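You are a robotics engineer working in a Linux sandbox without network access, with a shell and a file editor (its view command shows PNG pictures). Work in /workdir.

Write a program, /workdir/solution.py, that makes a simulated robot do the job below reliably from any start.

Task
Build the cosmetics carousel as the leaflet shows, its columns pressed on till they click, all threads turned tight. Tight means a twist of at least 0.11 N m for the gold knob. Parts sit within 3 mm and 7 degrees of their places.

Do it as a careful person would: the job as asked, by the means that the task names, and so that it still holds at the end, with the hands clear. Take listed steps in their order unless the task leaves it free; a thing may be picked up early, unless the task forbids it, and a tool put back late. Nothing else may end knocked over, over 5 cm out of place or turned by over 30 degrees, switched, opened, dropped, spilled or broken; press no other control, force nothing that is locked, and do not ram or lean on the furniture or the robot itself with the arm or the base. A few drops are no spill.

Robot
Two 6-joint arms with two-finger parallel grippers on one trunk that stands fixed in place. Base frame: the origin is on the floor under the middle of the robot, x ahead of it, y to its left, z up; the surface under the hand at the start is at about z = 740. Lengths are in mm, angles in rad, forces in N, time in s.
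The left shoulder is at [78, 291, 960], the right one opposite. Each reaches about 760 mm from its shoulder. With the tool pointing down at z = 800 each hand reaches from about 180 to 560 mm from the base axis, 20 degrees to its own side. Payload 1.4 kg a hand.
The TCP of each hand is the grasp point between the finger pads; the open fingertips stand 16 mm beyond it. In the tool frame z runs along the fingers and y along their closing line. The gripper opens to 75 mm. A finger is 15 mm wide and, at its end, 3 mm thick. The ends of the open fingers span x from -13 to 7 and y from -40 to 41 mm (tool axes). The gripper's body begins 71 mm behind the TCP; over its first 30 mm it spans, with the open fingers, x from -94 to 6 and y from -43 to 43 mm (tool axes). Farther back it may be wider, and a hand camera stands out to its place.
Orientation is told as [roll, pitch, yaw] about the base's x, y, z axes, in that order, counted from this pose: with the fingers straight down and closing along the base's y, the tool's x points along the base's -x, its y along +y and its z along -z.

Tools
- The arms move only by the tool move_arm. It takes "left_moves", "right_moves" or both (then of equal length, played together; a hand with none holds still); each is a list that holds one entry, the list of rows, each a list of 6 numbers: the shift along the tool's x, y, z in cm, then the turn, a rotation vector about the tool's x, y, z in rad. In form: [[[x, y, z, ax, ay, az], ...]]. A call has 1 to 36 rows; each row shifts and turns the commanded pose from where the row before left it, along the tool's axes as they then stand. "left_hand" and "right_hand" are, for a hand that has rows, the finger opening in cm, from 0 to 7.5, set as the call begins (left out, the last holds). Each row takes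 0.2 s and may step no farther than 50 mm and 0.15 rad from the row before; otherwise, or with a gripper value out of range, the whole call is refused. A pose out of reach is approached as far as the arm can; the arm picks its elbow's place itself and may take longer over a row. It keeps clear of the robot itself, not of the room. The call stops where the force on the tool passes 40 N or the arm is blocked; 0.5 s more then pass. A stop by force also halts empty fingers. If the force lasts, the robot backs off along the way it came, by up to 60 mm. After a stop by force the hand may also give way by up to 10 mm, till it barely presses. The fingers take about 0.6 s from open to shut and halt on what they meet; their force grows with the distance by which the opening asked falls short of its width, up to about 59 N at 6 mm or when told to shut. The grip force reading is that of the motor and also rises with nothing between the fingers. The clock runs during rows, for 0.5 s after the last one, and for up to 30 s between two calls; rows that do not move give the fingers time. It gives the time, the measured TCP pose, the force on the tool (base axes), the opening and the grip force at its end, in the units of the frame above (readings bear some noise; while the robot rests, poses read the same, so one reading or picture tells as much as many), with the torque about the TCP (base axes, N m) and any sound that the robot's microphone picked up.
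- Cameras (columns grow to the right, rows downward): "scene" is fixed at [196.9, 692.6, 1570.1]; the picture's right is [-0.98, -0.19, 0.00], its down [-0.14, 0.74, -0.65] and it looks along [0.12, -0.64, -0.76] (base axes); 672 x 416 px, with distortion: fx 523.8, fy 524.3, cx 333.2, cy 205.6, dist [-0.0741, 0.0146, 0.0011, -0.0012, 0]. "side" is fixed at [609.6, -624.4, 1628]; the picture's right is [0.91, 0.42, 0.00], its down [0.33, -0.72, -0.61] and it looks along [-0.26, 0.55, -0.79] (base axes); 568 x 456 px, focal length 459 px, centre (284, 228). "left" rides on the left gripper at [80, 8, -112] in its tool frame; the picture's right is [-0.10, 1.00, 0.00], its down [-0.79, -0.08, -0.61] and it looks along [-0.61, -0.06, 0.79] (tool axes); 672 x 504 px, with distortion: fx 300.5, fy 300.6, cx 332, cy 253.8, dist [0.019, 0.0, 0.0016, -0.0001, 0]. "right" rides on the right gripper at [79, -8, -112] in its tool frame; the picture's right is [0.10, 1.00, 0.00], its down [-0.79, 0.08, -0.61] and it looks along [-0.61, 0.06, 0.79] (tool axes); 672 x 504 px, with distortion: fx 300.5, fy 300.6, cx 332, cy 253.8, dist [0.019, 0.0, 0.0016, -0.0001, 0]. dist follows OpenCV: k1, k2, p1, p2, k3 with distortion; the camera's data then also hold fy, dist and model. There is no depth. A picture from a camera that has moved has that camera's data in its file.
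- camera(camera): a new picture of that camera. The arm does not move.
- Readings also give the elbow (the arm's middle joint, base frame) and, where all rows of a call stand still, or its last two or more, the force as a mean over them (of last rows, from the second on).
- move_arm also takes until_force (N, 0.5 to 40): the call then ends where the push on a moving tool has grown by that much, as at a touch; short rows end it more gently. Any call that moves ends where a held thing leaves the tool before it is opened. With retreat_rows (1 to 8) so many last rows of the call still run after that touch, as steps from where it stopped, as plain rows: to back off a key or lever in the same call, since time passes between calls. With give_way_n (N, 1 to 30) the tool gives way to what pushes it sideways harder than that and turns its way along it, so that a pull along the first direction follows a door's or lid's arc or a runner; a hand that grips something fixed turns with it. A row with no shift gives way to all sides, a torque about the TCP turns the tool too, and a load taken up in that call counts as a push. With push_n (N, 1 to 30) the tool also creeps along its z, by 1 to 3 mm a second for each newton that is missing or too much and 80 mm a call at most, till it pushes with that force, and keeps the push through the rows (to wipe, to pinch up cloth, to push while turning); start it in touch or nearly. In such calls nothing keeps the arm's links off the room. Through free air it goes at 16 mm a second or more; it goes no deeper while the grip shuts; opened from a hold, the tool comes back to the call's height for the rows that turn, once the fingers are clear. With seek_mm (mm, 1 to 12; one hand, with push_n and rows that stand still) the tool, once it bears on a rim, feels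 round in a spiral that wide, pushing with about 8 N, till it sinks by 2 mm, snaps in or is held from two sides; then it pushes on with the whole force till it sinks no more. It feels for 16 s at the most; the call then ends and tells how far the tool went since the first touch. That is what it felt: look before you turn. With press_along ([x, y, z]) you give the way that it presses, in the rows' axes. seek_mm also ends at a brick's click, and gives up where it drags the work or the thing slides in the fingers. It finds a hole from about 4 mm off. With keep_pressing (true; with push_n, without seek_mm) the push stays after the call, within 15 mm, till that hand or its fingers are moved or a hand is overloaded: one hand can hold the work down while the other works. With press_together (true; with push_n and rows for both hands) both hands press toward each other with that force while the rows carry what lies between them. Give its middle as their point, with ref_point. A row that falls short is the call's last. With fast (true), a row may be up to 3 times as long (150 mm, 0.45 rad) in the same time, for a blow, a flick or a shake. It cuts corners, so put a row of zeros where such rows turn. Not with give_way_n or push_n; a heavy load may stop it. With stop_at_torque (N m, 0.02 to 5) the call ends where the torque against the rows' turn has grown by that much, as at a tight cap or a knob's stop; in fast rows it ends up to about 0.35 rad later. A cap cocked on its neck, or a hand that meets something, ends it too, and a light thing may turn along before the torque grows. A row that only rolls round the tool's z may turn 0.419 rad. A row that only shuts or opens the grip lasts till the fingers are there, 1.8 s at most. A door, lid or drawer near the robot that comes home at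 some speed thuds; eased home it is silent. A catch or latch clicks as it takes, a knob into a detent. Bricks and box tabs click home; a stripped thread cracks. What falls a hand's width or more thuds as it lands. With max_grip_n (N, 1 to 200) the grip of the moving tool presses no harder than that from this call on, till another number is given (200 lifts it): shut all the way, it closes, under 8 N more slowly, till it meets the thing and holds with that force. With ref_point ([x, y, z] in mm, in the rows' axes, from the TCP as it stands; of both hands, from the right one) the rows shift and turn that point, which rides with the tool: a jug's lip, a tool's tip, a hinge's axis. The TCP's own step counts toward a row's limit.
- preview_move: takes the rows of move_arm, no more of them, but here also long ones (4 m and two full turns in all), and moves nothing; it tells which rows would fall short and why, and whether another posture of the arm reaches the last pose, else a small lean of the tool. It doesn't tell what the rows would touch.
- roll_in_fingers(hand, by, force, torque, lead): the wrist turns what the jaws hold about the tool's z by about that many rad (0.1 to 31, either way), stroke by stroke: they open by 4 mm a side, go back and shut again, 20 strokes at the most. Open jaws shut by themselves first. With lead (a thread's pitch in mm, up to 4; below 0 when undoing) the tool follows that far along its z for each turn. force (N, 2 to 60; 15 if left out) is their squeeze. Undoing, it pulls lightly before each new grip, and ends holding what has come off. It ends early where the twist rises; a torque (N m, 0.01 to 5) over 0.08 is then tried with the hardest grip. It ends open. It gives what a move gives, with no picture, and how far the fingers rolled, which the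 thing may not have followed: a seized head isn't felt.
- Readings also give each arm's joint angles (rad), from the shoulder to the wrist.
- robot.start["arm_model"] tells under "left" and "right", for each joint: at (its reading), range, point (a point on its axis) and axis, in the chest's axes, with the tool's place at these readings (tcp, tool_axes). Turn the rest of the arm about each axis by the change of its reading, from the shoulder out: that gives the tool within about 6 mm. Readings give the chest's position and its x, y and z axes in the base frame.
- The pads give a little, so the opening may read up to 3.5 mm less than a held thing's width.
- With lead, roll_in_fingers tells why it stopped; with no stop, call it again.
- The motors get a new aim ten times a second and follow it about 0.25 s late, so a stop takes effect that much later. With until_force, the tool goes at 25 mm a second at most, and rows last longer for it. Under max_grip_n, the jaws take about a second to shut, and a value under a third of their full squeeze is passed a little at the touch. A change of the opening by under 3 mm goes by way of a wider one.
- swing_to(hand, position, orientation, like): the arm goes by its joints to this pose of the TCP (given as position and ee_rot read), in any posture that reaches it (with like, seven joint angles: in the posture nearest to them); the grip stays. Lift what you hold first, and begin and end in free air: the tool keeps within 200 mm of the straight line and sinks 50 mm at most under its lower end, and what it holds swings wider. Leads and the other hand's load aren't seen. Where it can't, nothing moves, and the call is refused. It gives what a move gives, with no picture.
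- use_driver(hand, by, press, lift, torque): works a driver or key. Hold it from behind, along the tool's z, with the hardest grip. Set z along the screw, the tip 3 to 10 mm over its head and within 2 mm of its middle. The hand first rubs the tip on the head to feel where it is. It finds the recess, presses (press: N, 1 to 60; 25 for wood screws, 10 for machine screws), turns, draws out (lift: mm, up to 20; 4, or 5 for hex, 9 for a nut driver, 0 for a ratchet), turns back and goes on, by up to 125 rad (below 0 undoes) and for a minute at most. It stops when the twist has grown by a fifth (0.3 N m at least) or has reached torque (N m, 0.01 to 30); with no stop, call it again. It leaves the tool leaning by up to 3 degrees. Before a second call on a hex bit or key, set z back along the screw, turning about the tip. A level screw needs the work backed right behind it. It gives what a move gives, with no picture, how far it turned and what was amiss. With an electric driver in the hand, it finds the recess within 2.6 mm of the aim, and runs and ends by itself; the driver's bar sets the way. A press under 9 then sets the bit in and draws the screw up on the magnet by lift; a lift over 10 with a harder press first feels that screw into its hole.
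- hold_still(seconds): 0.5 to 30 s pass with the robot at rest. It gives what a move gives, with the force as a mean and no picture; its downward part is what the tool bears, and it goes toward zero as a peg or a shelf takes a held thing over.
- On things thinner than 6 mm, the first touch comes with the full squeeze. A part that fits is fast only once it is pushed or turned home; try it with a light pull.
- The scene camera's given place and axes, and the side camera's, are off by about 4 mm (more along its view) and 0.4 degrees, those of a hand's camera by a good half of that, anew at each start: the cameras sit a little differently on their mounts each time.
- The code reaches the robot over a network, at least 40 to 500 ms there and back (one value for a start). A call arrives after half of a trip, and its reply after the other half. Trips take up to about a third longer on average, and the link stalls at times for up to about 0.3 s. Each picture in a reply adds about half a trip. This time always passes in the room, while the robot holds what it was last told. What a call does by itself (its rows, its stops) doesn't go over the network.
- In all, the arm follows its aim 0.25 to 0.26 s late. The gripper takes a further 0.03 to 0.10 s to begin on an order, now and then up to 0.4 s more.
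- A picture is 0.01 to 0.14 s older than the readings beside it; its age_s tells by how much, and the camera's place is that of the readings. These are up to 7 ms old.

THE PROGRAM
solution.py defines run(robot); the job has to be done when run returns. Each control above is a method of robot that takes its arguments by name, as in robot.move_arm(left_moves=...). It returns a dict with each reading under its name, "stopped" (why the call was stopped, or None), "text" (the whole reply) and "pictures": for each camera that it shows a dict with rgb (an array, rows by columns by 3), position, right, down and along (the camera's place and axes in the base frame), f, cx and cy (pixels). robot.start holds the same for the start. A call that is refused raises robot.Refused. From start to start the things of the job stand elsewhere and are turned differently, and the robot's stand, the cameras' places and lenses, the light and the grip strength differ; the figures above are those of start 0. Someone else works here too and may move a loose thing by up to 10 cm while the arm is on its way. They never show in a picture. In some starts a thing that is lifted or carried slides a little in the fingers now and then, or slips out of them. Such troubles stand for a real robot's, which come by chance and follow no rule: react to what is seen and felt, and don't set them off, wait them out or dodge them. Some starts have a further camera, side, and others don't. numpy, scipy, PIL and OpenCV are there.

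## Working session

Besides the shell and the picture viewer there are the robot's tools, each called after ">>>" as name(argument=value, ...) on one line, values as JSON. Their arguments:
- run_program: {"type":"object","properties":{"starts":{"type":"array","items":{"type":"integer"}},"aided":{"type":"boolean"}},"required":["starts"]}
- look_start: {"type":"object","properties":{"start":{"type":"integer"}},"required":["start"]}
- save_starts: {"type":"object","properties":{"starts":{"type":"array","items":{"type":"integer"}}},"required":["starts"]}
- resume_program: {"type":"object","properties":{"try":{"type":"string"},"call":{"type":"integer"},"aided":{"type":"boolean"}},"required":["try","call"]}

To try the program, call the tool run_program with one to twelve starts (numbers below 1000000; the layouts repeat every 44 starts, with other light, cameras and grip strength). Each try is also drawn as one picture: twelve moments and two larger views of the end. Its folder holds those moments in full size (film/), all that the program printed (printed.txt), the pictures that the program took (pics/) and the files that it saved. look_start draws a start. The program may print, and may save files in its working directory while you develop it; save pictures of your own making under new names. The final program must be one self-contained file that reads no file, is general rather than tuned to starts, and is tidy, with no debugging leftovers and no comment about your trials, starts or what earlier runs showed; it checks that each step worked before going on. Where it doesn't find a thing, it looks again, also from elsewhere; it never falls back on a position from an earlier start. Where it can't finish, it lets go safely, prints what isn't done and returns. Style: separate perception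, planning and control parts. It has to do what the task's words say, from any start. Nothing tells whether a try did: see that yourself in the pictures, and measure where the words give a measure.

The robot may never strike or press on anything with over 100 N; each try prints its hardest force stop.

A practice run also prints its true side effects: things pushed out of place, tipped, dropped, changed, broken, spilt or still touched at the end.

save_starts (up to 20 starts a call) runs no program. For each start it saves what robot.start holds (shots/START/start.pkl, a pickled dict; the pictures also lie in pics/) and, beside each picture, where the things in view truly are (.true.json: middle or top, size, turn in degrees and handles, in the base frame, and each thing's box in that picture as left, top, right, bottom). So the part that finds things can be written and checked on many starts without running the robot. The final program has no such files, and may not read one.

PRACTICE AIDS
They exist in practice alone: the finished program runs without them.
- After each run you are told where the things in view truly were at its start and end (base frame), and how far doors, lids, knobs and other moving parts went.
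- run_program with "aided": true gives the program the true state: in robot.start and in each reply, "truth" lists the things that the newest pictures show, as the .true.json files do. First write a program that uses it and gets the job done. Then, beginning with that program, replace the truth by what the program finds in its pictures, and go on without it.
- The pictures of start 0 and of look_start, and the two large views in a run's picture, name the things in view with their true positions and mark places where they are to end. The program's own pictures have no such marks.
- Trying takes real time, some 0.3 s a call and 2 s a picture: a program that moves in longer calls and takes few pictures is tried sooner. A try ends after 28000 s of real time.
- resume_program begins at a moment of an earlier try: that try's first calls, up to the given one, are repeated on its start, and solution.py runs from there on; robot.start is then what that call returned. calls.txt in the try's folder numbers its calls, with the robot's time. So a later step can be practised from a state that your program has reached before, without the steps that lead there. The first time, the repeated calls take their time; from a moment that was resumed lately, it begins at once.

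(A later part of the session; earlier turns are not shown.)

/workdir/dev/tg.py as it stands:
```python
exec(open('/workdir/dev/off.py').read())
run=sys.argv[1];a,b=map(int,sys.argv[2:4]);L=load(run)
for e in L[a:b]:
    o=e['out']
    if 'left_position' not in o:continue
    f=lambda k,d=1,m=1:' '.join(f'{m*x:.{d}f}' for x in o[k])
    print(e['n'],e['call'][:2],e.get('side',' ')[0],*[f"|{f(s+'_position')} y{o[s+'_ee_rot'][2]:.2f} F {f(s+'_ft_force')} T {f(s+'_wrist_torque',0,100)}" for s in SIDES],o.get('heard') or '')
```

View /workdir/dev/m.png

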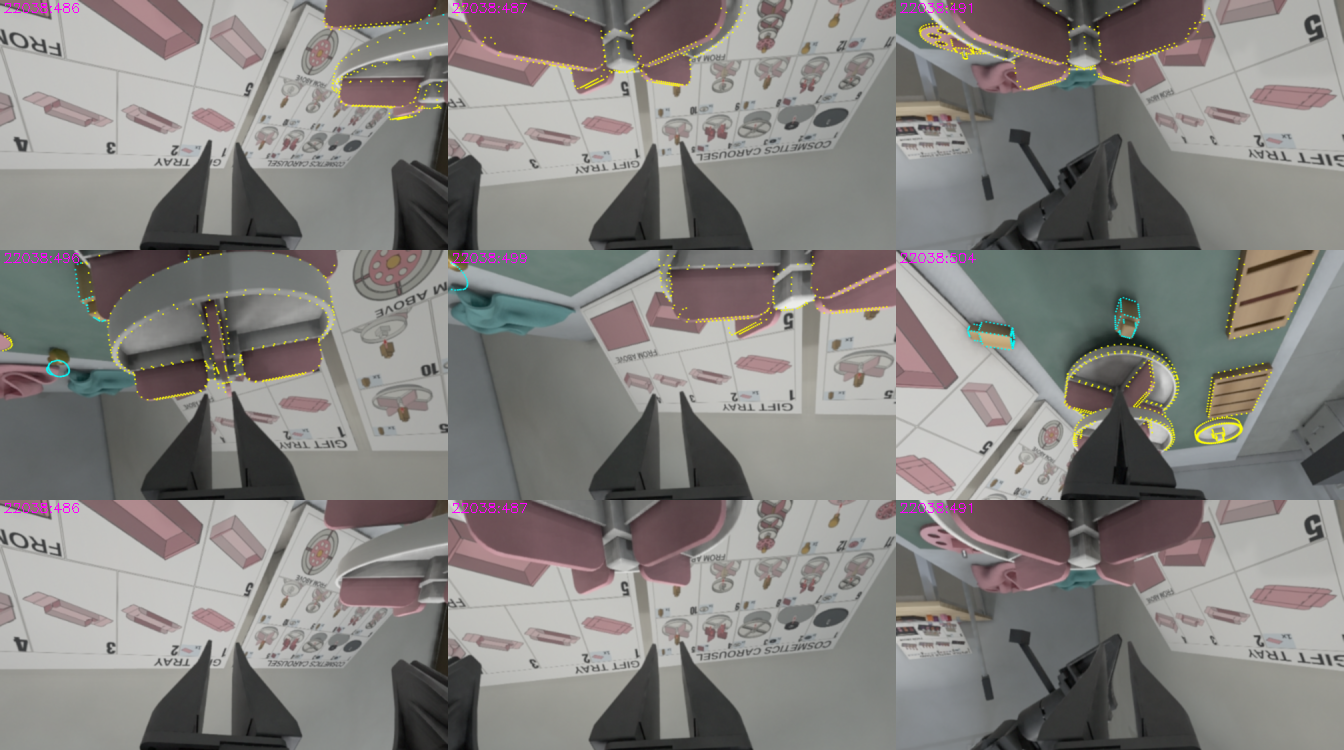

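```bash
cd /workdir; f(){ grep -v "turns\|press\|CHECK\|REPLY {'heard\|TOR\|KNOB" runs/023_start$1/trace.txt | sed 's/array//g' | cut -c1-150; }; f 22024 | awk '/TRANSFER gk/{f=1} f' | head -64; echo; f 22030 | awk '/TRANSFER ld/{n++} n>=4' | head -36;  f 22030 | tail -8
```

```text
575 991s TRANSFER gk19 [716. -99. 738.] r 27 tilt 51  incl 0 
578 998s   look r bp3!:0/0 gk19!:38/100
578 998s TROUBLE the gold knob is not where it was
581 1003s   look r bp3:89/84
584 1011s   look r bp3!:81/18
584 1011s TRANSFER gk19 [ 716. -100.  740.] r 27 tilt 53  incl 0 
587 1022s   look r bp3!:0/0 gk19!:37/100
587 1022s TROUBLE the gold knob is not where it was
590 1026s   look r bp3:95/82
593 1035s   look r mt2!:60/49 bp3!:76/18
593 1035s SEARCH gk19 (([716., -99., 740.]), ([ 0., -0.,  1.]))
596 1043s   look r bp3!:71/5
596 1043s SEARCH gk19 (([721., -97., 739.]), ([0.3 , 0.12, 0.94]))
596 1043s TRANSFER gk19 [721. -97. 739.] r 27 tilt 52  incl -7 via [0. 0. 1.]
599 1064s   look r bp3!:0/0
599 1064s TROUBLE the gold knob is out of reach
599 1064s TRANSFER gk19 [721. -95. 738.] r 27 tilt 54  incl 8 
602 1086s   look r bp3!:0/0 gk19!:39/100
602 1086s TROUBLE the gold knob is not where it was
605 1092s   look r mt2!:50/56 bp3:93/86
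608 1100s   look r bp3!:87/16
608 1100s SEARCH gk19 (([721., -95., 738.]), ([0.21, 0.13, 0.97]))
611 1108s   look r bp3!:73/5
611 1108s SEARCH gk19 (([729., -87., 744.]), ([-0.79,  0.23,  0.57]))
611 1108s TRANSFER gk19 [729. -87. 744.] r 27 tilt 52  incl -1 via [0. 0. 1.]
614 1127s   look r bp3!:0/0 gk19!:37/100
614 1127s TROUBLE the gold knob is not where it was
617 1131s   look r bp3:79/100 gk19!:47/100
620 1140s   look r bp3:79/21 gk19!:41/24
620 1140s SEARCH gk19 None
623 1148s   look r bp3!:0/0
623 1148s SEARCH gk19 (([717., -98., 740.]), ([0., 0., 1.]))
623 1148s TRANSFER gk19 [717. -98. 740.] r 27 tilt 53  incl 0 
626 1169s   look r bp3!:0/0 gk19!:57/100
626 1169s TROUBLE the gold knob is not where it was
629 1174s   look r bp3:90/79
632 1182s   look r bp3!:82/18 st14!:44/100
632 1182s TRANSFER gk19 [716. -99. 740.] r 27 tilt 53  incl 0 
636 1213s   look r bp3!:0/0 st14!:0/0
641 1223s   grip (0, 200) 26.0
643 1226s   look r bp3!:0/0 st14!:0/0 gk19*:70/78
646 1235s   look r bp3:83/100 gk19*:73/76
650 1239s   look r bp3:82/100 gk19*:73/77
652 1240s   look r bp3:84/100 gk19*:72/76
654 1242s   look r bp3:83/100 gk19*:73/76
657 1244s   look r bp3:83/100 gk19*:73/75
661 1250s   look r bp3:86/100 gk19*:73/77
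665 1257s   low 1.1
669 1262s   look r bp3:88/95 gk19*:68/76
669 1262s   short 0.3 [-0.3 -0.8  0. ]
669 1262s   short 0.3 [-0.3 -0.8  0. ]
672 1266s   grip (44.0,) 44.1
674 1268s   look r bp3:87/94
674 1268s OK [ 0.49 -0.25  0.35 -0.33 -0.21  0.08]
674 1268s TRANSFER bp3 [526.  12. 970.] r 4.4 tilt 90  incl 57 
677 1276s   look r 
681 1283s   grip (0, 200) 4.8
681 1283s TRANSFER gk19 [526.  12. 998.] l 27 tilt 52  incl 0 
684 1288s   look l 
687 1295s   grip (0, 14) 26.6
688 1296s   grip (44,) 43.6
691 1302s   grip (0, 14) 26.6
694 1311s   grip (44,) 43.6
695 1311s   look l 

376 700s TRANSFER ld13 [ 237. -275.  751.] r 4 tilt 8  incl 2 
378 706s   REPLY {'right hand out of reach, approached as far as the arm can': "row 21 (row 21: the arm would meet the robot's body; short by 8.0 mm a
379 707s TROUBLE the right arm stopped: out of reach
379 707s TRANSFER ld13 [ 237. -275.  751.] r 4 tilt 8  incl 2 
381 709s   REPLY {'right hand out of reach, approached as far as the arm can': "row 3 (row 3: the arm would meet the robot's body; short by 8.0 mm and
382 710s TROUBLE the right arm stopped: out of reach
382 710s TRANSFER ld13 [ 237. -275.  751.] r 4 tilt 8  incl 2 
384 712s   REPLY {'right hand out of reach, approached as far as the arm can': "row 2 (row 2: the arm would meet the robot's body; short by 6.0 mm and
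385 713s TROUBLE the right arm stopped: out of reach
385 713s TRANSFER mt2 [ 391. -137.  859.] r 14 tilt 0  incl 0 
388 721s   look r mt2:86/86
390 725s   grip (49.4,) 49.2
392 728s   look r mt2:84/85
392 728s TROUBLE the fingers did not close on the medium tray
392 728s TRANSFER mt2 [ 392. -138.  859.] r 14 tilt 0  incl 0 
395 736s   look r mt2:79/83
397 740s   grip (48.9,) 49.2
399 743s   look r mt2:78/83
399 743s TROUBLE the fingers did not close on the medium tray
399 743s TRANSFER mt2 [ 392. -137.  859.] r 14 tilt 0  incl 0 
402 750s   look r mt2:82/84
409 761s   grip (0, 200) 13.1
411 770s SPIN -72
412 771s   grip (31.1,) 30.8
414 774s   look r mt2:75/84
414 774s TRANSFER ld13 [ 237. -275.  751.] r 4 tilt 23  incl 2 
417 779s   look r mt2!:0/0
419 784s   grip (0, 200) 3.1
421 786s   look r mt2!:0/0 ld13*!:0/0
427 805s   look l mt2:72/39 ld13*:76/52
427 805s ACROSS True [ 1.1  -0.2  -0.32 -0.39 -1.38  1.52]
428 805s   look l mt2:72/39 ld13*:71/55
429 805s   look r mt2:73/80 ld13*!:0/0
432 809s   look l mt2:72/40 ld13*:75/51
433 809s   look r mt2:75/80 ld13*!:0/0
439 820s   low 2.2 -2.0
728 1502s   look l 
733 1514s   look r 
736 1518s   look r 
739 1523s   look r 
739 1523s OK [ 0.21  2.69  0.45 -0.26  0.09 -3.36]
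742 1528s   look r 
745 1533s   look r 
745 1533s TROUBLE the tall divider does not sit in its place
```

```bash
cd /workdir; python dev/sh.py 023_start22024 578,330,170,110 587,330,170,110 614,330,170,110 raw 578,330,170,110 587,330,170,110 636,330,170,110 raw 023_start22030 388 395 402 736 739 745; python dev/tg.py 023_start22030 386 391; grep "^378 " runs/023_start22030/trace.txt; python dev/tg.py 023_start22030 376 385
```

```text
386 sw   |279.1 419.5 1030.0 y0.50 F 0.5 0.0 0.2 T 3 -3 0 |240.3 -275.3 837.0 y0.12 F -0.2 0.9 -0.3 T 4 -1 1 
387 mo r |279.1 419.5 1030.1 y0.50 F -0.3 -0.2 -0.4 T -2 -4 0 |392.2 -138.0 945.2 y1.50 F -0.7 0.2 -0.1 T -1 2 4 
389 mo r |279.1 419.5 1030.1 y0.50 F -0.2 -0.1 0.7 T -2 0 1 |386.8 -138.1 909.3 y1.49 F -0.3 2.3 6.8 T 3 14 0 
390 mo   |279.1 419.5 1030.1 y0.50 F -0.6 -0.2 0.7 T 2 0 -1 |391.8 -137.7 909.1 y1.49 F 1.4 -0.1 7.0 T 6 16 -5 
378 706s   REPLY {'right hand out of reach, approached as far as the arm can': "row 21 (row 21: the arm would meet the robot's body; short by 8.0 mm and 0.052 rad)"} None
376 mo l |279.1 419.5 1030.0 y0.50 F -0.4 -0.5 0.6 T 2 -6 -4 |396.9 -105.4 939.2 y1.50 F 0.3 0.4 -0.7 T -1 2 3 
377 sw   |279.1 419.4 1030.0 y0.50 F 0.4 -0.1 -0.1 T -1 -3 0 |396.9 -105.4 939.2 y1.50 F -0.2 0.5 1.3 T -3 -1 0 
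378 mo   |279.1 419.5 1030.0 y0.50 F -0.6 -0.7 0.2 T -1 -2 3 |240.6 -274.9 838.1 y0.14 F 2.5 1.0 -0.1 T 5 4 3 
379 sw   |279.1 419.5 1030.0 y0.50 F -0.6 0.5 0.6 T 1 -4 0 |241.2 -274.3 838.0 y0.14 F 0.3 -0.2 -0.1 T 4 -4 -2 
380 sw   |279.1 419.5 1030.0 y0.50 F 0.3 1.0 -0.5 T 1 -1 0 |241.2 -274.1 838.0 y0.14 F 0.6 -0.8 -0.6 T -2 -2 1 
381 mo   |279.1 419.5 1030.0 y0.50 F -0.4 -0.1 -0.2 T 2 0 1 |240.6 -276.1 836.7 y0.13 F 3.1 1.2 0.1 T 0 3 5 
382 sw   |279.1 419.5 1030.0 y0.50 F 2.1 -1.3 0.0 T 2 2 0 |240.3 -275.8 836.6 y0.13 F 0.9 0.6 0.4 T -1 0 -1 
383 sw   |279.1 419.5 1030.0 y0.50 F 0.5 -0.2 0.6 T 2 -3 0 |240.3 -275.7 836.6 y0.13 F -0.2 0.3 0.5 T 4 1 0 
384 mo   |279.1 419.5 1030.0 y0.50 F 0.7 -0.1 -0.1 T 0 3 -2 |240.5 -275.7 837.0 y0.12 F 2.3 0.7 0.3 T 0 4 6 
```

View /workdir/dev/m.png

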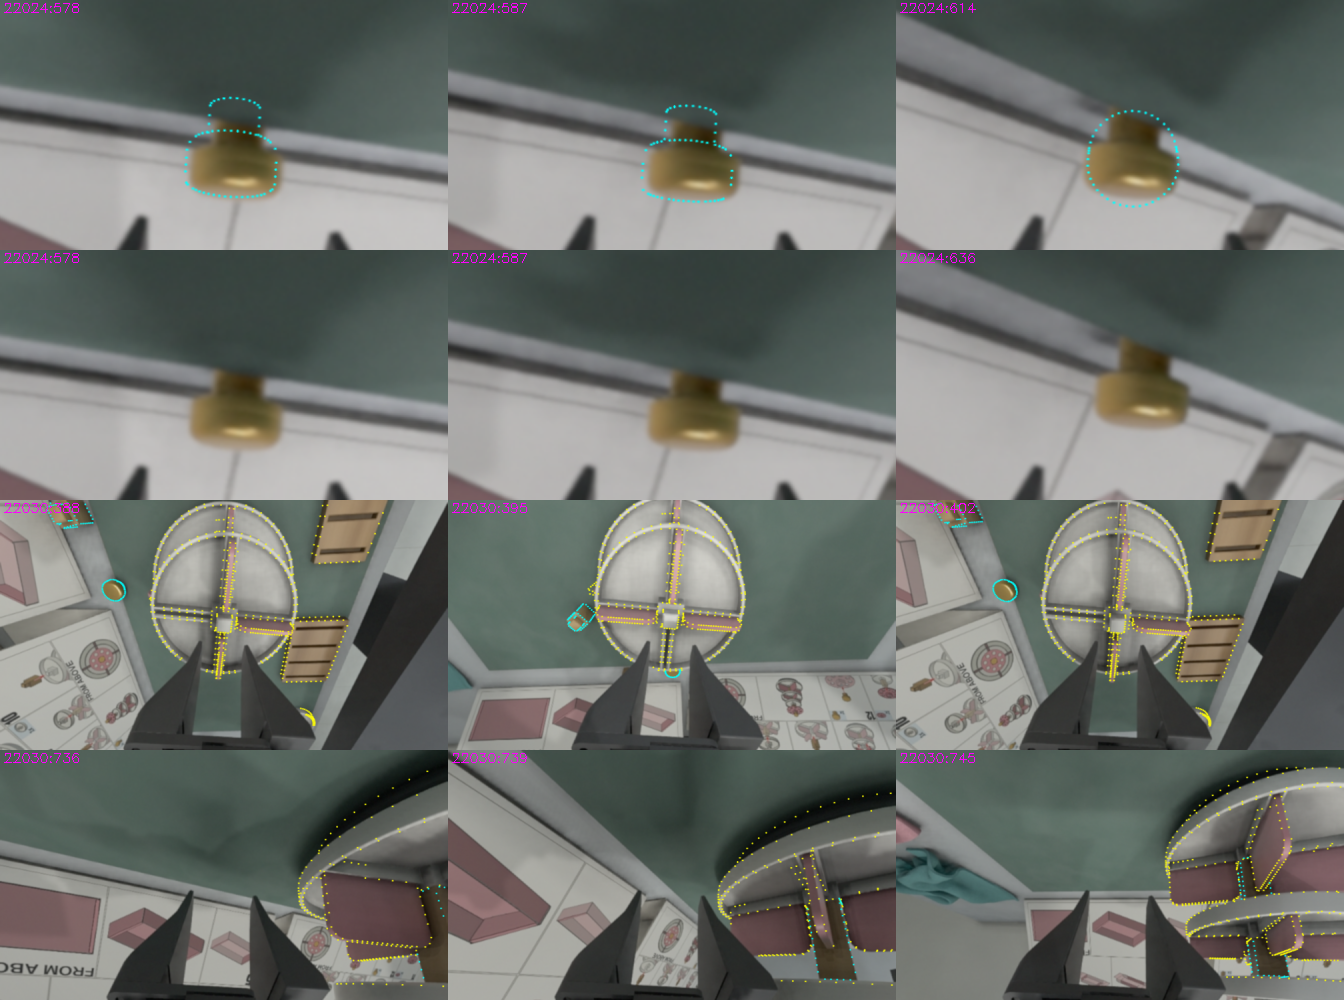

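```bash
cd /workdir; f(){ grep -v "turns\|press\|CHECK\|REPLY {'heard\|TOR\|KNOB" runs/023_start$1/trace.txt | sed 's/array//g' | cut -c1-130 | uniq; }; f 22014 | awk '/TRANSFER td/{n++} n==3' | grep -v "  look" | head -40; echo; f 22033 | head -16 | tail -15;echo; f 22040 | awk '/TRANSFER bp/{n++} n>=1' | head -12; echo; f 22043 | awk '/TRANSFER lt/{n++} n>=1' | head -12; cat dev/pl2.py | head -20
```

```text
153 320s TRANSFER td6 [244.   3. 752.] r 4 tilt 0  incl 0 
158 330s   grip (0, 200) 3.2
165 347s ACROSS True [ 0.53  0.37 -0.23 -0.21  1.13 -0.29]
178 363s   low 1.4 0.7
181 365s   short 10.6 [-0.6 -0.2  7.5]
185 372s ACROSS True [-0.13  0.2   0.24 -0.13 -0.33 -0.12]
195 386s   low 1.6 0.5
198 389s   short 9.0 [0.2 0.5 1.8]
202 395s ACROSS True [-0.05  0.18 -0.33 -0.13  0.01 -0.1 ]
213 410s   low 2.1 1.6
216 413s   short 9.7 [0.1 0.3 0.4]
220 419s ACROSS True [ 0.04  0.05 -0.09 -0.05 -0.03 -0.03]
237 440s   low 1.2 0.3
240 443s   short 9.3 [0.7 0.3 1.3]
244 449s ACROSS True [-0.26  0.07  0.12 -0.07  0.11 -0.01]
259 468s   low 1.2
262 470s   short 8.9 [-0.4  0.4  1.5]
266 476s ACROSS True [-0.4   0.09  0.26 -0.1  -0.19  0.  ]
281 495s   low 1.6 0.8
284 498s   short 9.4 [-0.1  0.5  0.8]
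288 504s ACROSS True [-0.8   0.1   0.08 -0.11 -0.58 -0.  ]
291 508s TROUBLE the tall divider does not go in
301 545s ACROSS True [-0.89 -0.29  0.56  0.19  0.05  0.16]
312 557s   low -0.3
315 560s   short 1.0 [ 0.5 -0.3  0.3]
318 565s   grip (17.2,) 17.2
321 567s OK [ 0.89  0.26  2.06  0.22  2.36 -0.06]

33 103s   look r f0:78/69
36 110s   grip (0, 200) 0.2
37 111s   grip (75.0,) 74.7
39 114s   look r f0:81/69 gr15!:13/100
39 114s TROUBLE the fingers did not close on the glide ring
39 114s TRANSFER gr15 [ 370. -237.  748.] r 58 tilt 8  incl 0 
42 119s   look r f0:69/51 gr15!:11/100
42 119s TROUBLE the glide ring is not where it was
45 123s   look r f0:81/29 gr15!:3/100
48 129s   look r f0:69/100 gr15!:10/100
48 129s SEARCH gr15 (([ 338., -295.,  748.]), ([ 0., -0.,  1.]))
48 129s TRANSFER gr15 [ 338. -295.  748.] r 58 tilt 8  incl 0 
51 134s   look r f0:98/23
53 139s   grip (0, 200) 55.7
55 142s   look r f0:98/20 gr15*:86/77

461 917s TRANSFER bp3 [ 378. -308.  748.] r 24 tilt 30  incl 0 
464 923s   look r sc18!:0/0
466 928s   grip (0, 200) 22.9
468 931s   look r bp3*:88/82 sc18!:0/0
471 939s TROUBLE the right arm stopped: stopped in row 16 (right hand): the held thing left the tool; the commanded pose is now th
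474 944s   look r sc18!:0/0
477 950s   look r sc18!:0/0
477 950s TRANSFER bp3 [ 391. -309.  748.] r 24 tilt 30  incl 0 
480 956s   look r sc18!:0/0
482 961s   grip (0, 200) 22.9
484 964s   look r bp3*:91/84 sc18!:0/0
488 976s   look r bp3*:83/83 sc18:70/100

56 147s TRANSFER lt1 [504. 129. 748.] l 14 tilt 37  incl 0 
59 152s   look l f0!:0/0
62 158s   grip (0, 200) 13.6
64 160s SLIDE False
64 160s   look l f0!:0/0 lt1*!:43/96
64 160s TROUBLE the large tray has slipped
65 166s   REPLY {} stopped (left hand): the held thing left the tool; the commanded pose is now the measured one
67 170s   look l f0!:0/0
70 177s   look l f0:64/85
70 177s TRANSFER lt1 [502. 130. 748.] l 14 tilt 38  incl 0 
73 182s   look l f0!:93/19
78 190s   grip (0, 200) 13.5
exec(open('/workdir/dev/sh.py').read().split("if __name__")[0])
for run in sys.argv[1:]:
    L=load(run)
    S=[e for e in L if 'state' in e and e['state']['things'][19][2] is not None]
    for e in S[-1:]:
        T=e['state']['things'];o=[]
        for i in (1,16,2,17,14,18,3,19):
            p,h,b,seat,seen,m=T[i]
            if b is None: continue
            place=T[b][0]@seat;w=origin(p-place);o.append('%d:%4.1f,%4.1f,%4.1f'%(i,*w))
        print(run[9:],' '.join(o),'|',' '.join('%.1f'%(T[i][0][2,3]-T[0][0][2,3]) for i in (1,16,2,17,14,18,3,19)))
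```

```bash
cd /workdir; awk '$1>=186 && $1<=217 || $1>=291 && $1<=316' runs/023_start22014/trace.txt | cut -c1-100 | uniq; python dev/tg.py 023_start22014 192 197; python dev/sh.py 023_start22014 197 198,330,220,130 raw 198,330,220,130 raw 215,330,150,130 raw 215,330,150,130 raw 216,330,220,130 314 315,330,220,130  023_start22033 33
```

```text
188 376s   look l lt1:77/65 td6*:90/83
189 376s   look l lt1:77/65 td6*:90/83
190 376s   look r lt1:81/46 td6*:87/50
190 376s   turns [17.3  3.4 -0.7  4.6]
193 381s   turns [17.8 -0.3  0.2 -0.6]
195 386s   low 1.6 0.5
197 389s   look l lt1:82/60 td6*:86/59
198 389s   look r lt1:83/41 td6*:81/43
198 389s   short 9.0 [0.2 0.5 1.8]
202 395s   look l lt1:79/69 td6*:87/83
202 395s ACROSS True [-0.05  0.18 -0.33 -0.13  0.01 -0.1 ]
205 399s   look l lt1:79/64 td6*:89/87
206 399s   look l lt1:79/64 td6*:90/87
207 399s   look r lt1:82/45 td6*:86/48
207 399s   turns [15.5  5.1  4.8  1.6]
211 406s   turns [15.4 -0.7  0.3  1.6]
213 410s   low 2.1 1.6
215 413s   look l lt1:80/60 td6*:92/59
216 413s   look r lt1:86/43 td6*:83/43
216 413s   short 9.7 [0.1 0.3 0.4]
291 508s   look l lt1:77/58 td6*:74/90
291 508s TROUBLE the tall divider does not go in
301 545s   look l lt1:70/66 td6*:94/83
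301 545s ACROSS True [-0.89 -0.29  0.56  0.19  0.05  0.16]
302 545s   look l lt1:70/66 td6*:95/83
303 545s   look r lt1:77/63 td6*:95/51
303 545s   turns [11.   7.1  1.9 -6.9]
308 552s   turns [11.7 -6.   0.5 -2.7]
309 552s   look l lt1:72/67 td6*:85/87
310 552s   look r lt1:76/61 td6*:72/51
310 552s   turns [11.4 -4.3 -0.8 -7.3]
311 555s   turns [11.4  1.1 -0.   1.6]
312 557s   low -0.3
314 560s   look l lt1:76/60 td6*:77/62
315 560s   look r lt1:75/60 td6*:84/36
315 560s   short 1.0 [ 0.5 -0.3  0.3]
316 562s   press 4 [ 0.2 -0.4  3.1]
192 mo r |438.6 9.4 897.0 y-1.55 F 1.4 0.5 0.1 T 2 2 4 |320.5 -103.2 847.7 y-0.52 F 0.9 0.1 -0.4 T -1 1 2 
193 mo r |438.6 9.4 897.0 y-1.55 F 0.6 0.0 -0.8 T 2 1 1 |320.5 -103.2 847.9 y-0.52 F 0.7 -0.2 -0.9 T -4 2 0 
194 mo r |438.6 9.4 897.0 y-1.55 F 0.8 0.1 -0.4 T 7 -2 -5 |317.8 -104.7 840.2 y-0.52 F 0.0 -0.9 1.2 T 0 -1 3 
195 mo r |438.6 9.4 897.0 y-1.55 F 0.3 -0.5 -0.3 T -2 1 3 |318.0 -104.7 839.2 y-0.52 F -0.7 -1.0 3.2 T 0 -8 2 
196 mo r |438.5 9.4 897.0 y-1.55 F 1.2 0.0 0.2 T 1 3 -2 |320.2 -103.3 837.1 y-0.52 F 0.2 0.5 1.8 T -4 1 -1 
```

View /workdir/dev/m.png

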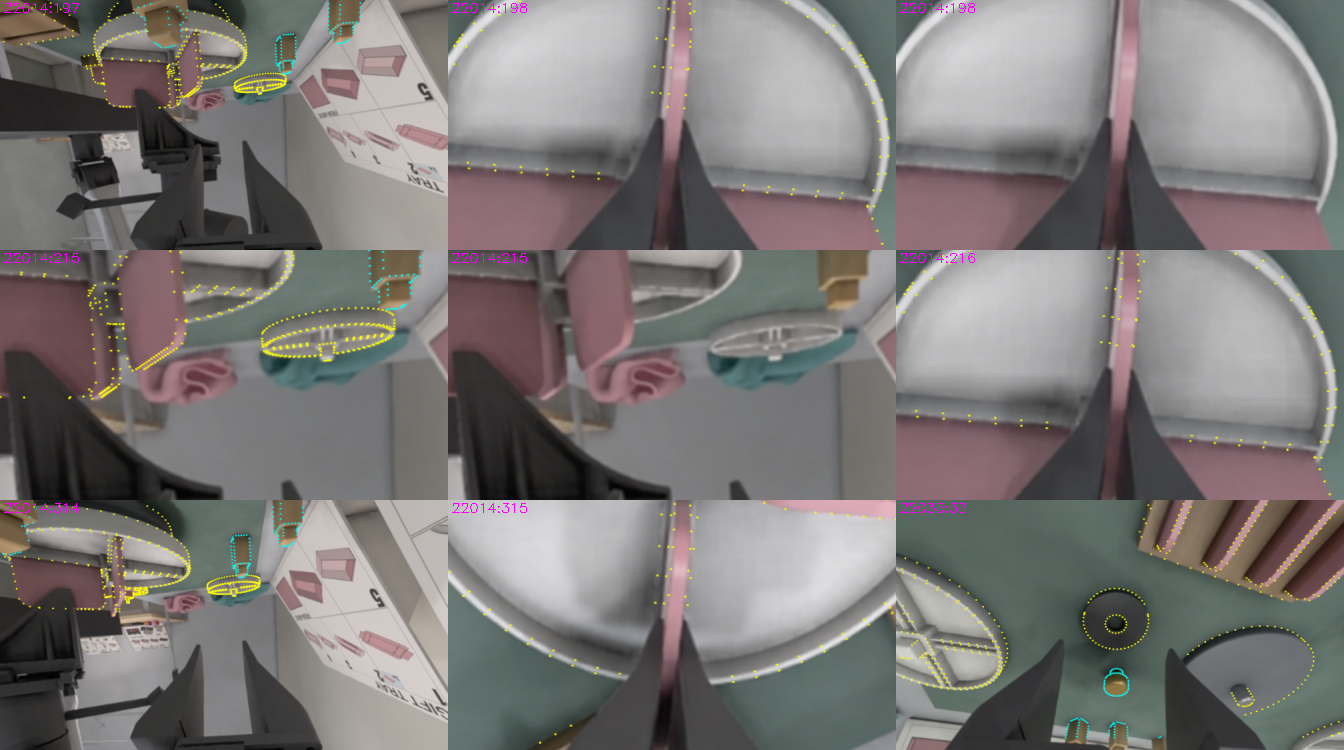

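```bash
cd /workdir; wc -l dev/src/*.py; ls dev; cat dev/src/g_job.py
```

```text
   140 dev/src/a_geometry.py
   125 dev/src/b_arm.py
   266 dev/src/c_parts.py
   722 dev/src/d_perception.py
   415 dev/src/e_planning.py
   641 dev/src/f_control.py
   244 dev/src/g_job.py
  2553 total
ba.pkl
ba.py
base.py
c_parts_G.txt
cal1.pkl
cal1.py
cal2.pkl
cal2.py
cal3.py
cal4.py
cal5.py
cal6.py
cam.py
crops.py
dv.py
e1.py
e10.py
e2.py
e3.py
e4.py
e5.py
e6.py
e7.py
e8.py
ed.py
fa.py
fd.py
fitkin.py
fl.py
ft.py
hooks.py
ins.py
jump.py
k22.py
k40.py
kin.py
kn.py
kp.py
ks.py
lay.py
lg.py
m.png
mock.py
mockall.sh
mockf.py
mont.py
off.py
pl.py
pl2.py
pp.py
rig.py
rp.py
rs.py
run018.py
s38.py
sc.py
sh.py
slab.pkl
slab.py
sp.py
src
src021
src023
st.py
sur
sv.py
t1.py
t10.py
t11.py
t2.py
t3.py
t4.py
t5.py
t6.py
t7.py
t8.py
t9.py
tg.py
top.py
tr.py
vis0.py
why.py
wrap.py
zoom.py
# ======================================================================================
# The job
# ======================================================================================

TRIES = 12  # for each step


@dataclass
class Joint:
    """One step of the leaflet: parts of one kind go onto a base."""
    kind: Kind
    seats: np.ndarray  # where they belong, in the base's axes
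    depth: float  # how far they slide in
    play: float  # how far off they may be and still go in
    girth: float  # how far from their axis that play is measured; 0 if they are round there
    base: Thing = None


def groove_seats(radius):
    return turn(Z, np.arange(4) * QUARTER) @ shift([radius, 0, 3])


LEAFLET = [
    Joint(RING, rise([16]), 20, 2.0, 0),
    Joint(LARGE_TRAY, rise([24]), 12, 1.5, 0),
    Joint(TALL_DIVIDER, groove_seats(49.6), 11.7, 0.7, 30),
    Joint(LONG_COLUMN, rise([20]), 13, 1.5, 20),
    Joint(MEDIUM_TRAY, rise([66]), 13, 1.5, 20),
    Joint(LOW_DIVIDER, groove_seats(39.6), 11.7, 0.7, 25),
    Joint(SHORT_COLUMN, rise([20]), 13, 1.5, 20),
    Joint(SMALL_TRAY, rise([36]), 13, 1.5, 20),
    Joint(SHORT_COLUMN, rise([20]), 13, 1.5, 20),
    Joint(PLATE, rise([36]), 13, 1.5, 20),
    Joint(KNOB, rise([KNOB_SEAT + THREAD_LENGTH]), 3.5, 1.0, 0),
]
CLEARED_BEFORE = {LARGE_TRAY: (*COLUMNS, MEDIUM_TRAY, SMALL_TRAY, PLATE, KNOB), MEDIUM_TRAY: (LOW_DIVIDER,)}


def room_filled(joints):
    """The room that the parts of these steps fill, however the carousel is turned."""
    base, room = np.eye(4), Shape()
    for joint in joints:
        corners = placed(base @ joint.seats[0], joint.kind.shape.corners)
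        room.tube(0, norm(corners[:, :2]).max(), corners[:, 2].min(), corners[:, 2].max())
        base = base if joint.kind in ASIDE else base @ joint.seats[0]
    return room.done()


class Job:
    def __init__(self, robot):
        self.hands, self.refused = Hands(robot), robot.Refused
        self.scene, self.planner = self.hands.scene, self.hands.planner
        self.foot = self.scene.add(FOOT)
        for kind in (LARGE_TRAY, MEDIUM_TRAY, PLATE):
            self.scene.add(kind)
        for rack_kind, kind in ((TALL_RACK, TALL_DIVIDER), (LOW_RACK, LOW_DIVIDER)):
            rack = self.scene.add(rack_kind)
            for y in (-51, -17, 17, 51):
                self.scene.add(kind, rack, shift([0, y, 3.6]))
        for kind in (SMALL_TRAY, RING, LONG_COLUMN, SHORT_COLUMN, SHORT_COLUMN, KNOB):
            self.scene.add(kind)

    def next_joint(self):
        """The first step of the leaflet that is not done, with the seats that are still free."""
        base = self.foot
        for joint in LEAFLET:
            riders = [thing for thing in self.scene.things if thing.base is base and thing.kind is joint.kind]
            free = [seat for seat in joint.seats if all(norm(origin(seat - rider.seat)) > 10 for rider in riders)]
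            if free:
                return replace(joint, base=base, seats=np.array(free))
            base = base if joint.kind in ASIDE else riders[0]
        return None

    def loose(self, kind):
        """The parts of a kind that are not built in: first a held one, then by their distance from the foot."""
        parts = [thing for thing in self.scene.things if thing.kind is kind and thing not in self.scene.stack(self.foot)]
        return sorted(parts, key=lambda part: np.inf if part.pose is None else
                      0 if part.holder else norm(origin(part.pose - self.foot.pose)))

    def relocate(self, thing):
        """Finds a lost thing again, and first what it sat on if that is lost too."""
        eyes = []
        while thing.lost and thing.base and thing.pose is not None and len(eyes) < 2:
            side = self.hands.free_side(origin(thing.pose))
            eyes.append(self.hands.views[side].eye)
            self.hands.look_closer(side, thing, eyes)
        if thing.base and thing.base.lost and (thing.lost or not thing.seen):
            self.relocate(thing.base)
        if thing.lost and thing.base and thing.kind is LARGE_TRAY:
            self.hands.find(self.foot)
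        if thing.lost and not thing.holder:
            thing.base = None
            self.hands.find(thing)

    def move_aside(self, thing, suits=lambda place: True):
        """Sets a part down where it is out of the way; tells whether there was such a place."""
        for transfer in self.planner.asides(thing, (room_filled(LEAFLET), self.foot.pose)):
            if suits(transfer.stopover):
                self.hands.take(thing, transfer)
                self.hands.set_down(thing, [transfer.stopover])
                return True
        return False

    def clear_site(self, kinds):
        """Moves aside the parts of these kinds that the growing carousel would cover or hem in."""
        for count, joint in enumerate(LEAFLET):
            for thing in self.loose(joint.kind) if joint.kind in kinds else ():
                with suppress(Trouble):
                    self.relocate(thing)
                tower = room_filled(LEAFLET[:count + (joint.kind in DIVIDERS)]), self.foot.pose
                if not thing.lost and self.planner.in_the_way(thing, tower):
                    self.move_aside(thing)

    def make_room(self, thing, goals, lift):
        """Moves aside a loose part that keeps the hands from a thing or its goals; tells whether it did."""
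        others = [other for other in self.scene.things
                  if not other.lost and not other.base and other.kind.hold and other not in (thing, self.foot)]
        others.sort(key=lambda other: norm(origin(other.pose - thing.pose)) - other.shape.size)
        gone = {}
        while others and not self.planner.feasible(thing, goals, lift, gone):
            gone[others.pop(0)] = None
        if not gone or not self.planner.feasible(thing, goals, lift, gone):
            return False
        hindrance = list(gone)[-1]
        return self.move_aside(hindrance, lambda place: self.planner.feasible(thing, goals, lift, gone | {hindrance: place}))

    def fetch(self, joint):
        """Picks up a part for the joint. Gives it, or None if it had to be set down for a new grip."""
        lift = joint.depth + 15
        for thing in self.loose(joint.kind):
            self.relocate(thing)
            carousel = [part for part in self.scene.stack(self.foot) if part.kind not in (FOOT, RING)]
            carousel.sort(key=lambda part: part is not joint.base)
            for _ in range(4 if carousel else 0):
                turning = self.planner.turning(thing, joint.base.pose @ joint.seats, lift, carousel)
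                if not turning:
                    break
                self.hands.turn_carousel(carousel, *turning)
            if thing.holder:
                return thing
            transfer = self.planner.transfer(thing, joint.base.pose @ joint.seats, lift)
            if transfer:
                self.hands.take(thing, transfer)
                if transfer.stopover is None:
                    return thing
                return self.hands.set_down(thing, [transfer.stopover])
        for thing in self.loose(joint.kind):
            if self.make_room(thing, joint.base.pose @ joint.seats, lift):
                return None
            thing.misses += 2
        raise Trouble(f"no hand can bring the {joint.kind.name} to its place")

    def mount(self, joint):
        """Puts one more part of the joint's kind in its place."""
        self.relocate(joint.base)
        if not self.loose(joint.kind)[0].holder:
            for rider in self.scene.stack(joint.base)[1:]:
                if rider.lost or not rider.seated:
                    self.hands.check_seat(self.hands.free_side(origin(rider.pose)), rider)
            self.clear_site(CLEARED_BEFORE.get(joint.kind, ()))
        thing = self.fetch(joint)
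        if thing:
            self.hands.push_home(thing, joint, self.hands.fit(thing, joint))

    def free_hands(self, keep=None):
        """Sets down whatever the hands hold, unless it is of the kind to keep."""
        for thing in filter(None, map(self.scene.held, SIDES)):
            if thing.kind is not keep:
                self.hands.set_down(thing, self.planner.stopovers(thing))

    def tighten(self):
        """Screws the knob tight, then makes sure that this has left all the joints pressed home."""
        knob = next(part for part in self.scene.stack(self.foot) if part.kind is KNOB)
        if knob.lost:
            knob.base, self.hands.screwed, self.hands.tight = None, 0.0, False
            raise Trouble("the gold knob has come off")
        if not self.hands.tight:
            plan = self.planner.screwing(knob)
            if plan is None:
                raise Trouble("the hands can't both hold the carousel and turn the gold knob")
            self.hands.screw_on(knob, *plan)
        costs, transfers = self.planner.options(knob, knob.pose[None], 0)
        self.hands.press_down(knob, transfers[costs.argmin()])

    def inspect(self):
        """Looks at the finished carousel from both sides; raises Trouble if a part is out of its place."""
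        built = self.scene.stack(self.foot)[1:]
        for part in built:
            self.scene.loosen(self.scene.stack(part), [0.3, 0.3, 0.3, 0.005, 0.005, 0.005])
        for side in SIDES:
            self.hands.park(OTHER[side])
            self.hands.look_closer(side, next(part for part in built if part.kind is MEDIUM_TRAY), [])
        for part in built:
            if part.lost or not part.seated:
                self.scene.loosen(self.scene.stack(part), [1, 1, 1, 0.02, 0.02, 0.02])
                self.hands.check_seat(side, part)
            if part.kind is KNOB and part.seat[2, 3] > KNOB_SEAT + 2:
                raise Trouble("the gold knob has stuck above its seat")

    def build(self):
        """Works through the leaflet, trying each step anew when it goes wrong."""
        tries = Counter()
        while True:
            joint = self.next_joint()
            step = joint and (joint.base, joint.kind, len(joint.seats))
            tries[step] += 1
            if tries[step] > TRIES:
                raise Trouble(f"the {joint.kind.name} is not in its place" if joint else "the gold knob is not tight")
            try:
                if not joint:
                    return self.tighten()
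                self.free_hands(keep=joint.kind if tries[step] % 3 else None)
                self.mount(joint)
            except (Trouble, self.refused) as trouble:
                print(f"Trying again: {trouble}.")
                self.hands.recover()

    def undone(self):
        """What is still missing, in words."""
        kinds = dict.fromkeys(joint.kind for joint in LEAFLET)
        missing = [f"{len(self.loose(kind))} x {kind.name}" for kind in kinds if self.loose(kind)]
        return ", ".join(missing + ["tightening the knob"] * (not self.hands.tight)) or "the final check"

    def stand_back(self):
        """Leaves the hands empty and away from the work."""
        with suppress(Trouble, self.refused):
            self.hands.recover()
            self.free_hands()
        for side in 2 * list(SIDES):
            with suppress(Trouble, self.refused):
                self.hands.park(side)


def run(robot):
    job = Job(robot)
    try:
        job.hands.survey()
        job.build()
        job.inspect()
        print("The carousel is built: its columns have clicked and the knob is tight.")
    except Exception as trouble:
        print(f"Stopped: {trouble}. Not done: {job.undone()}.")
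    if job.scene.mat:
        job.stand_back()
```

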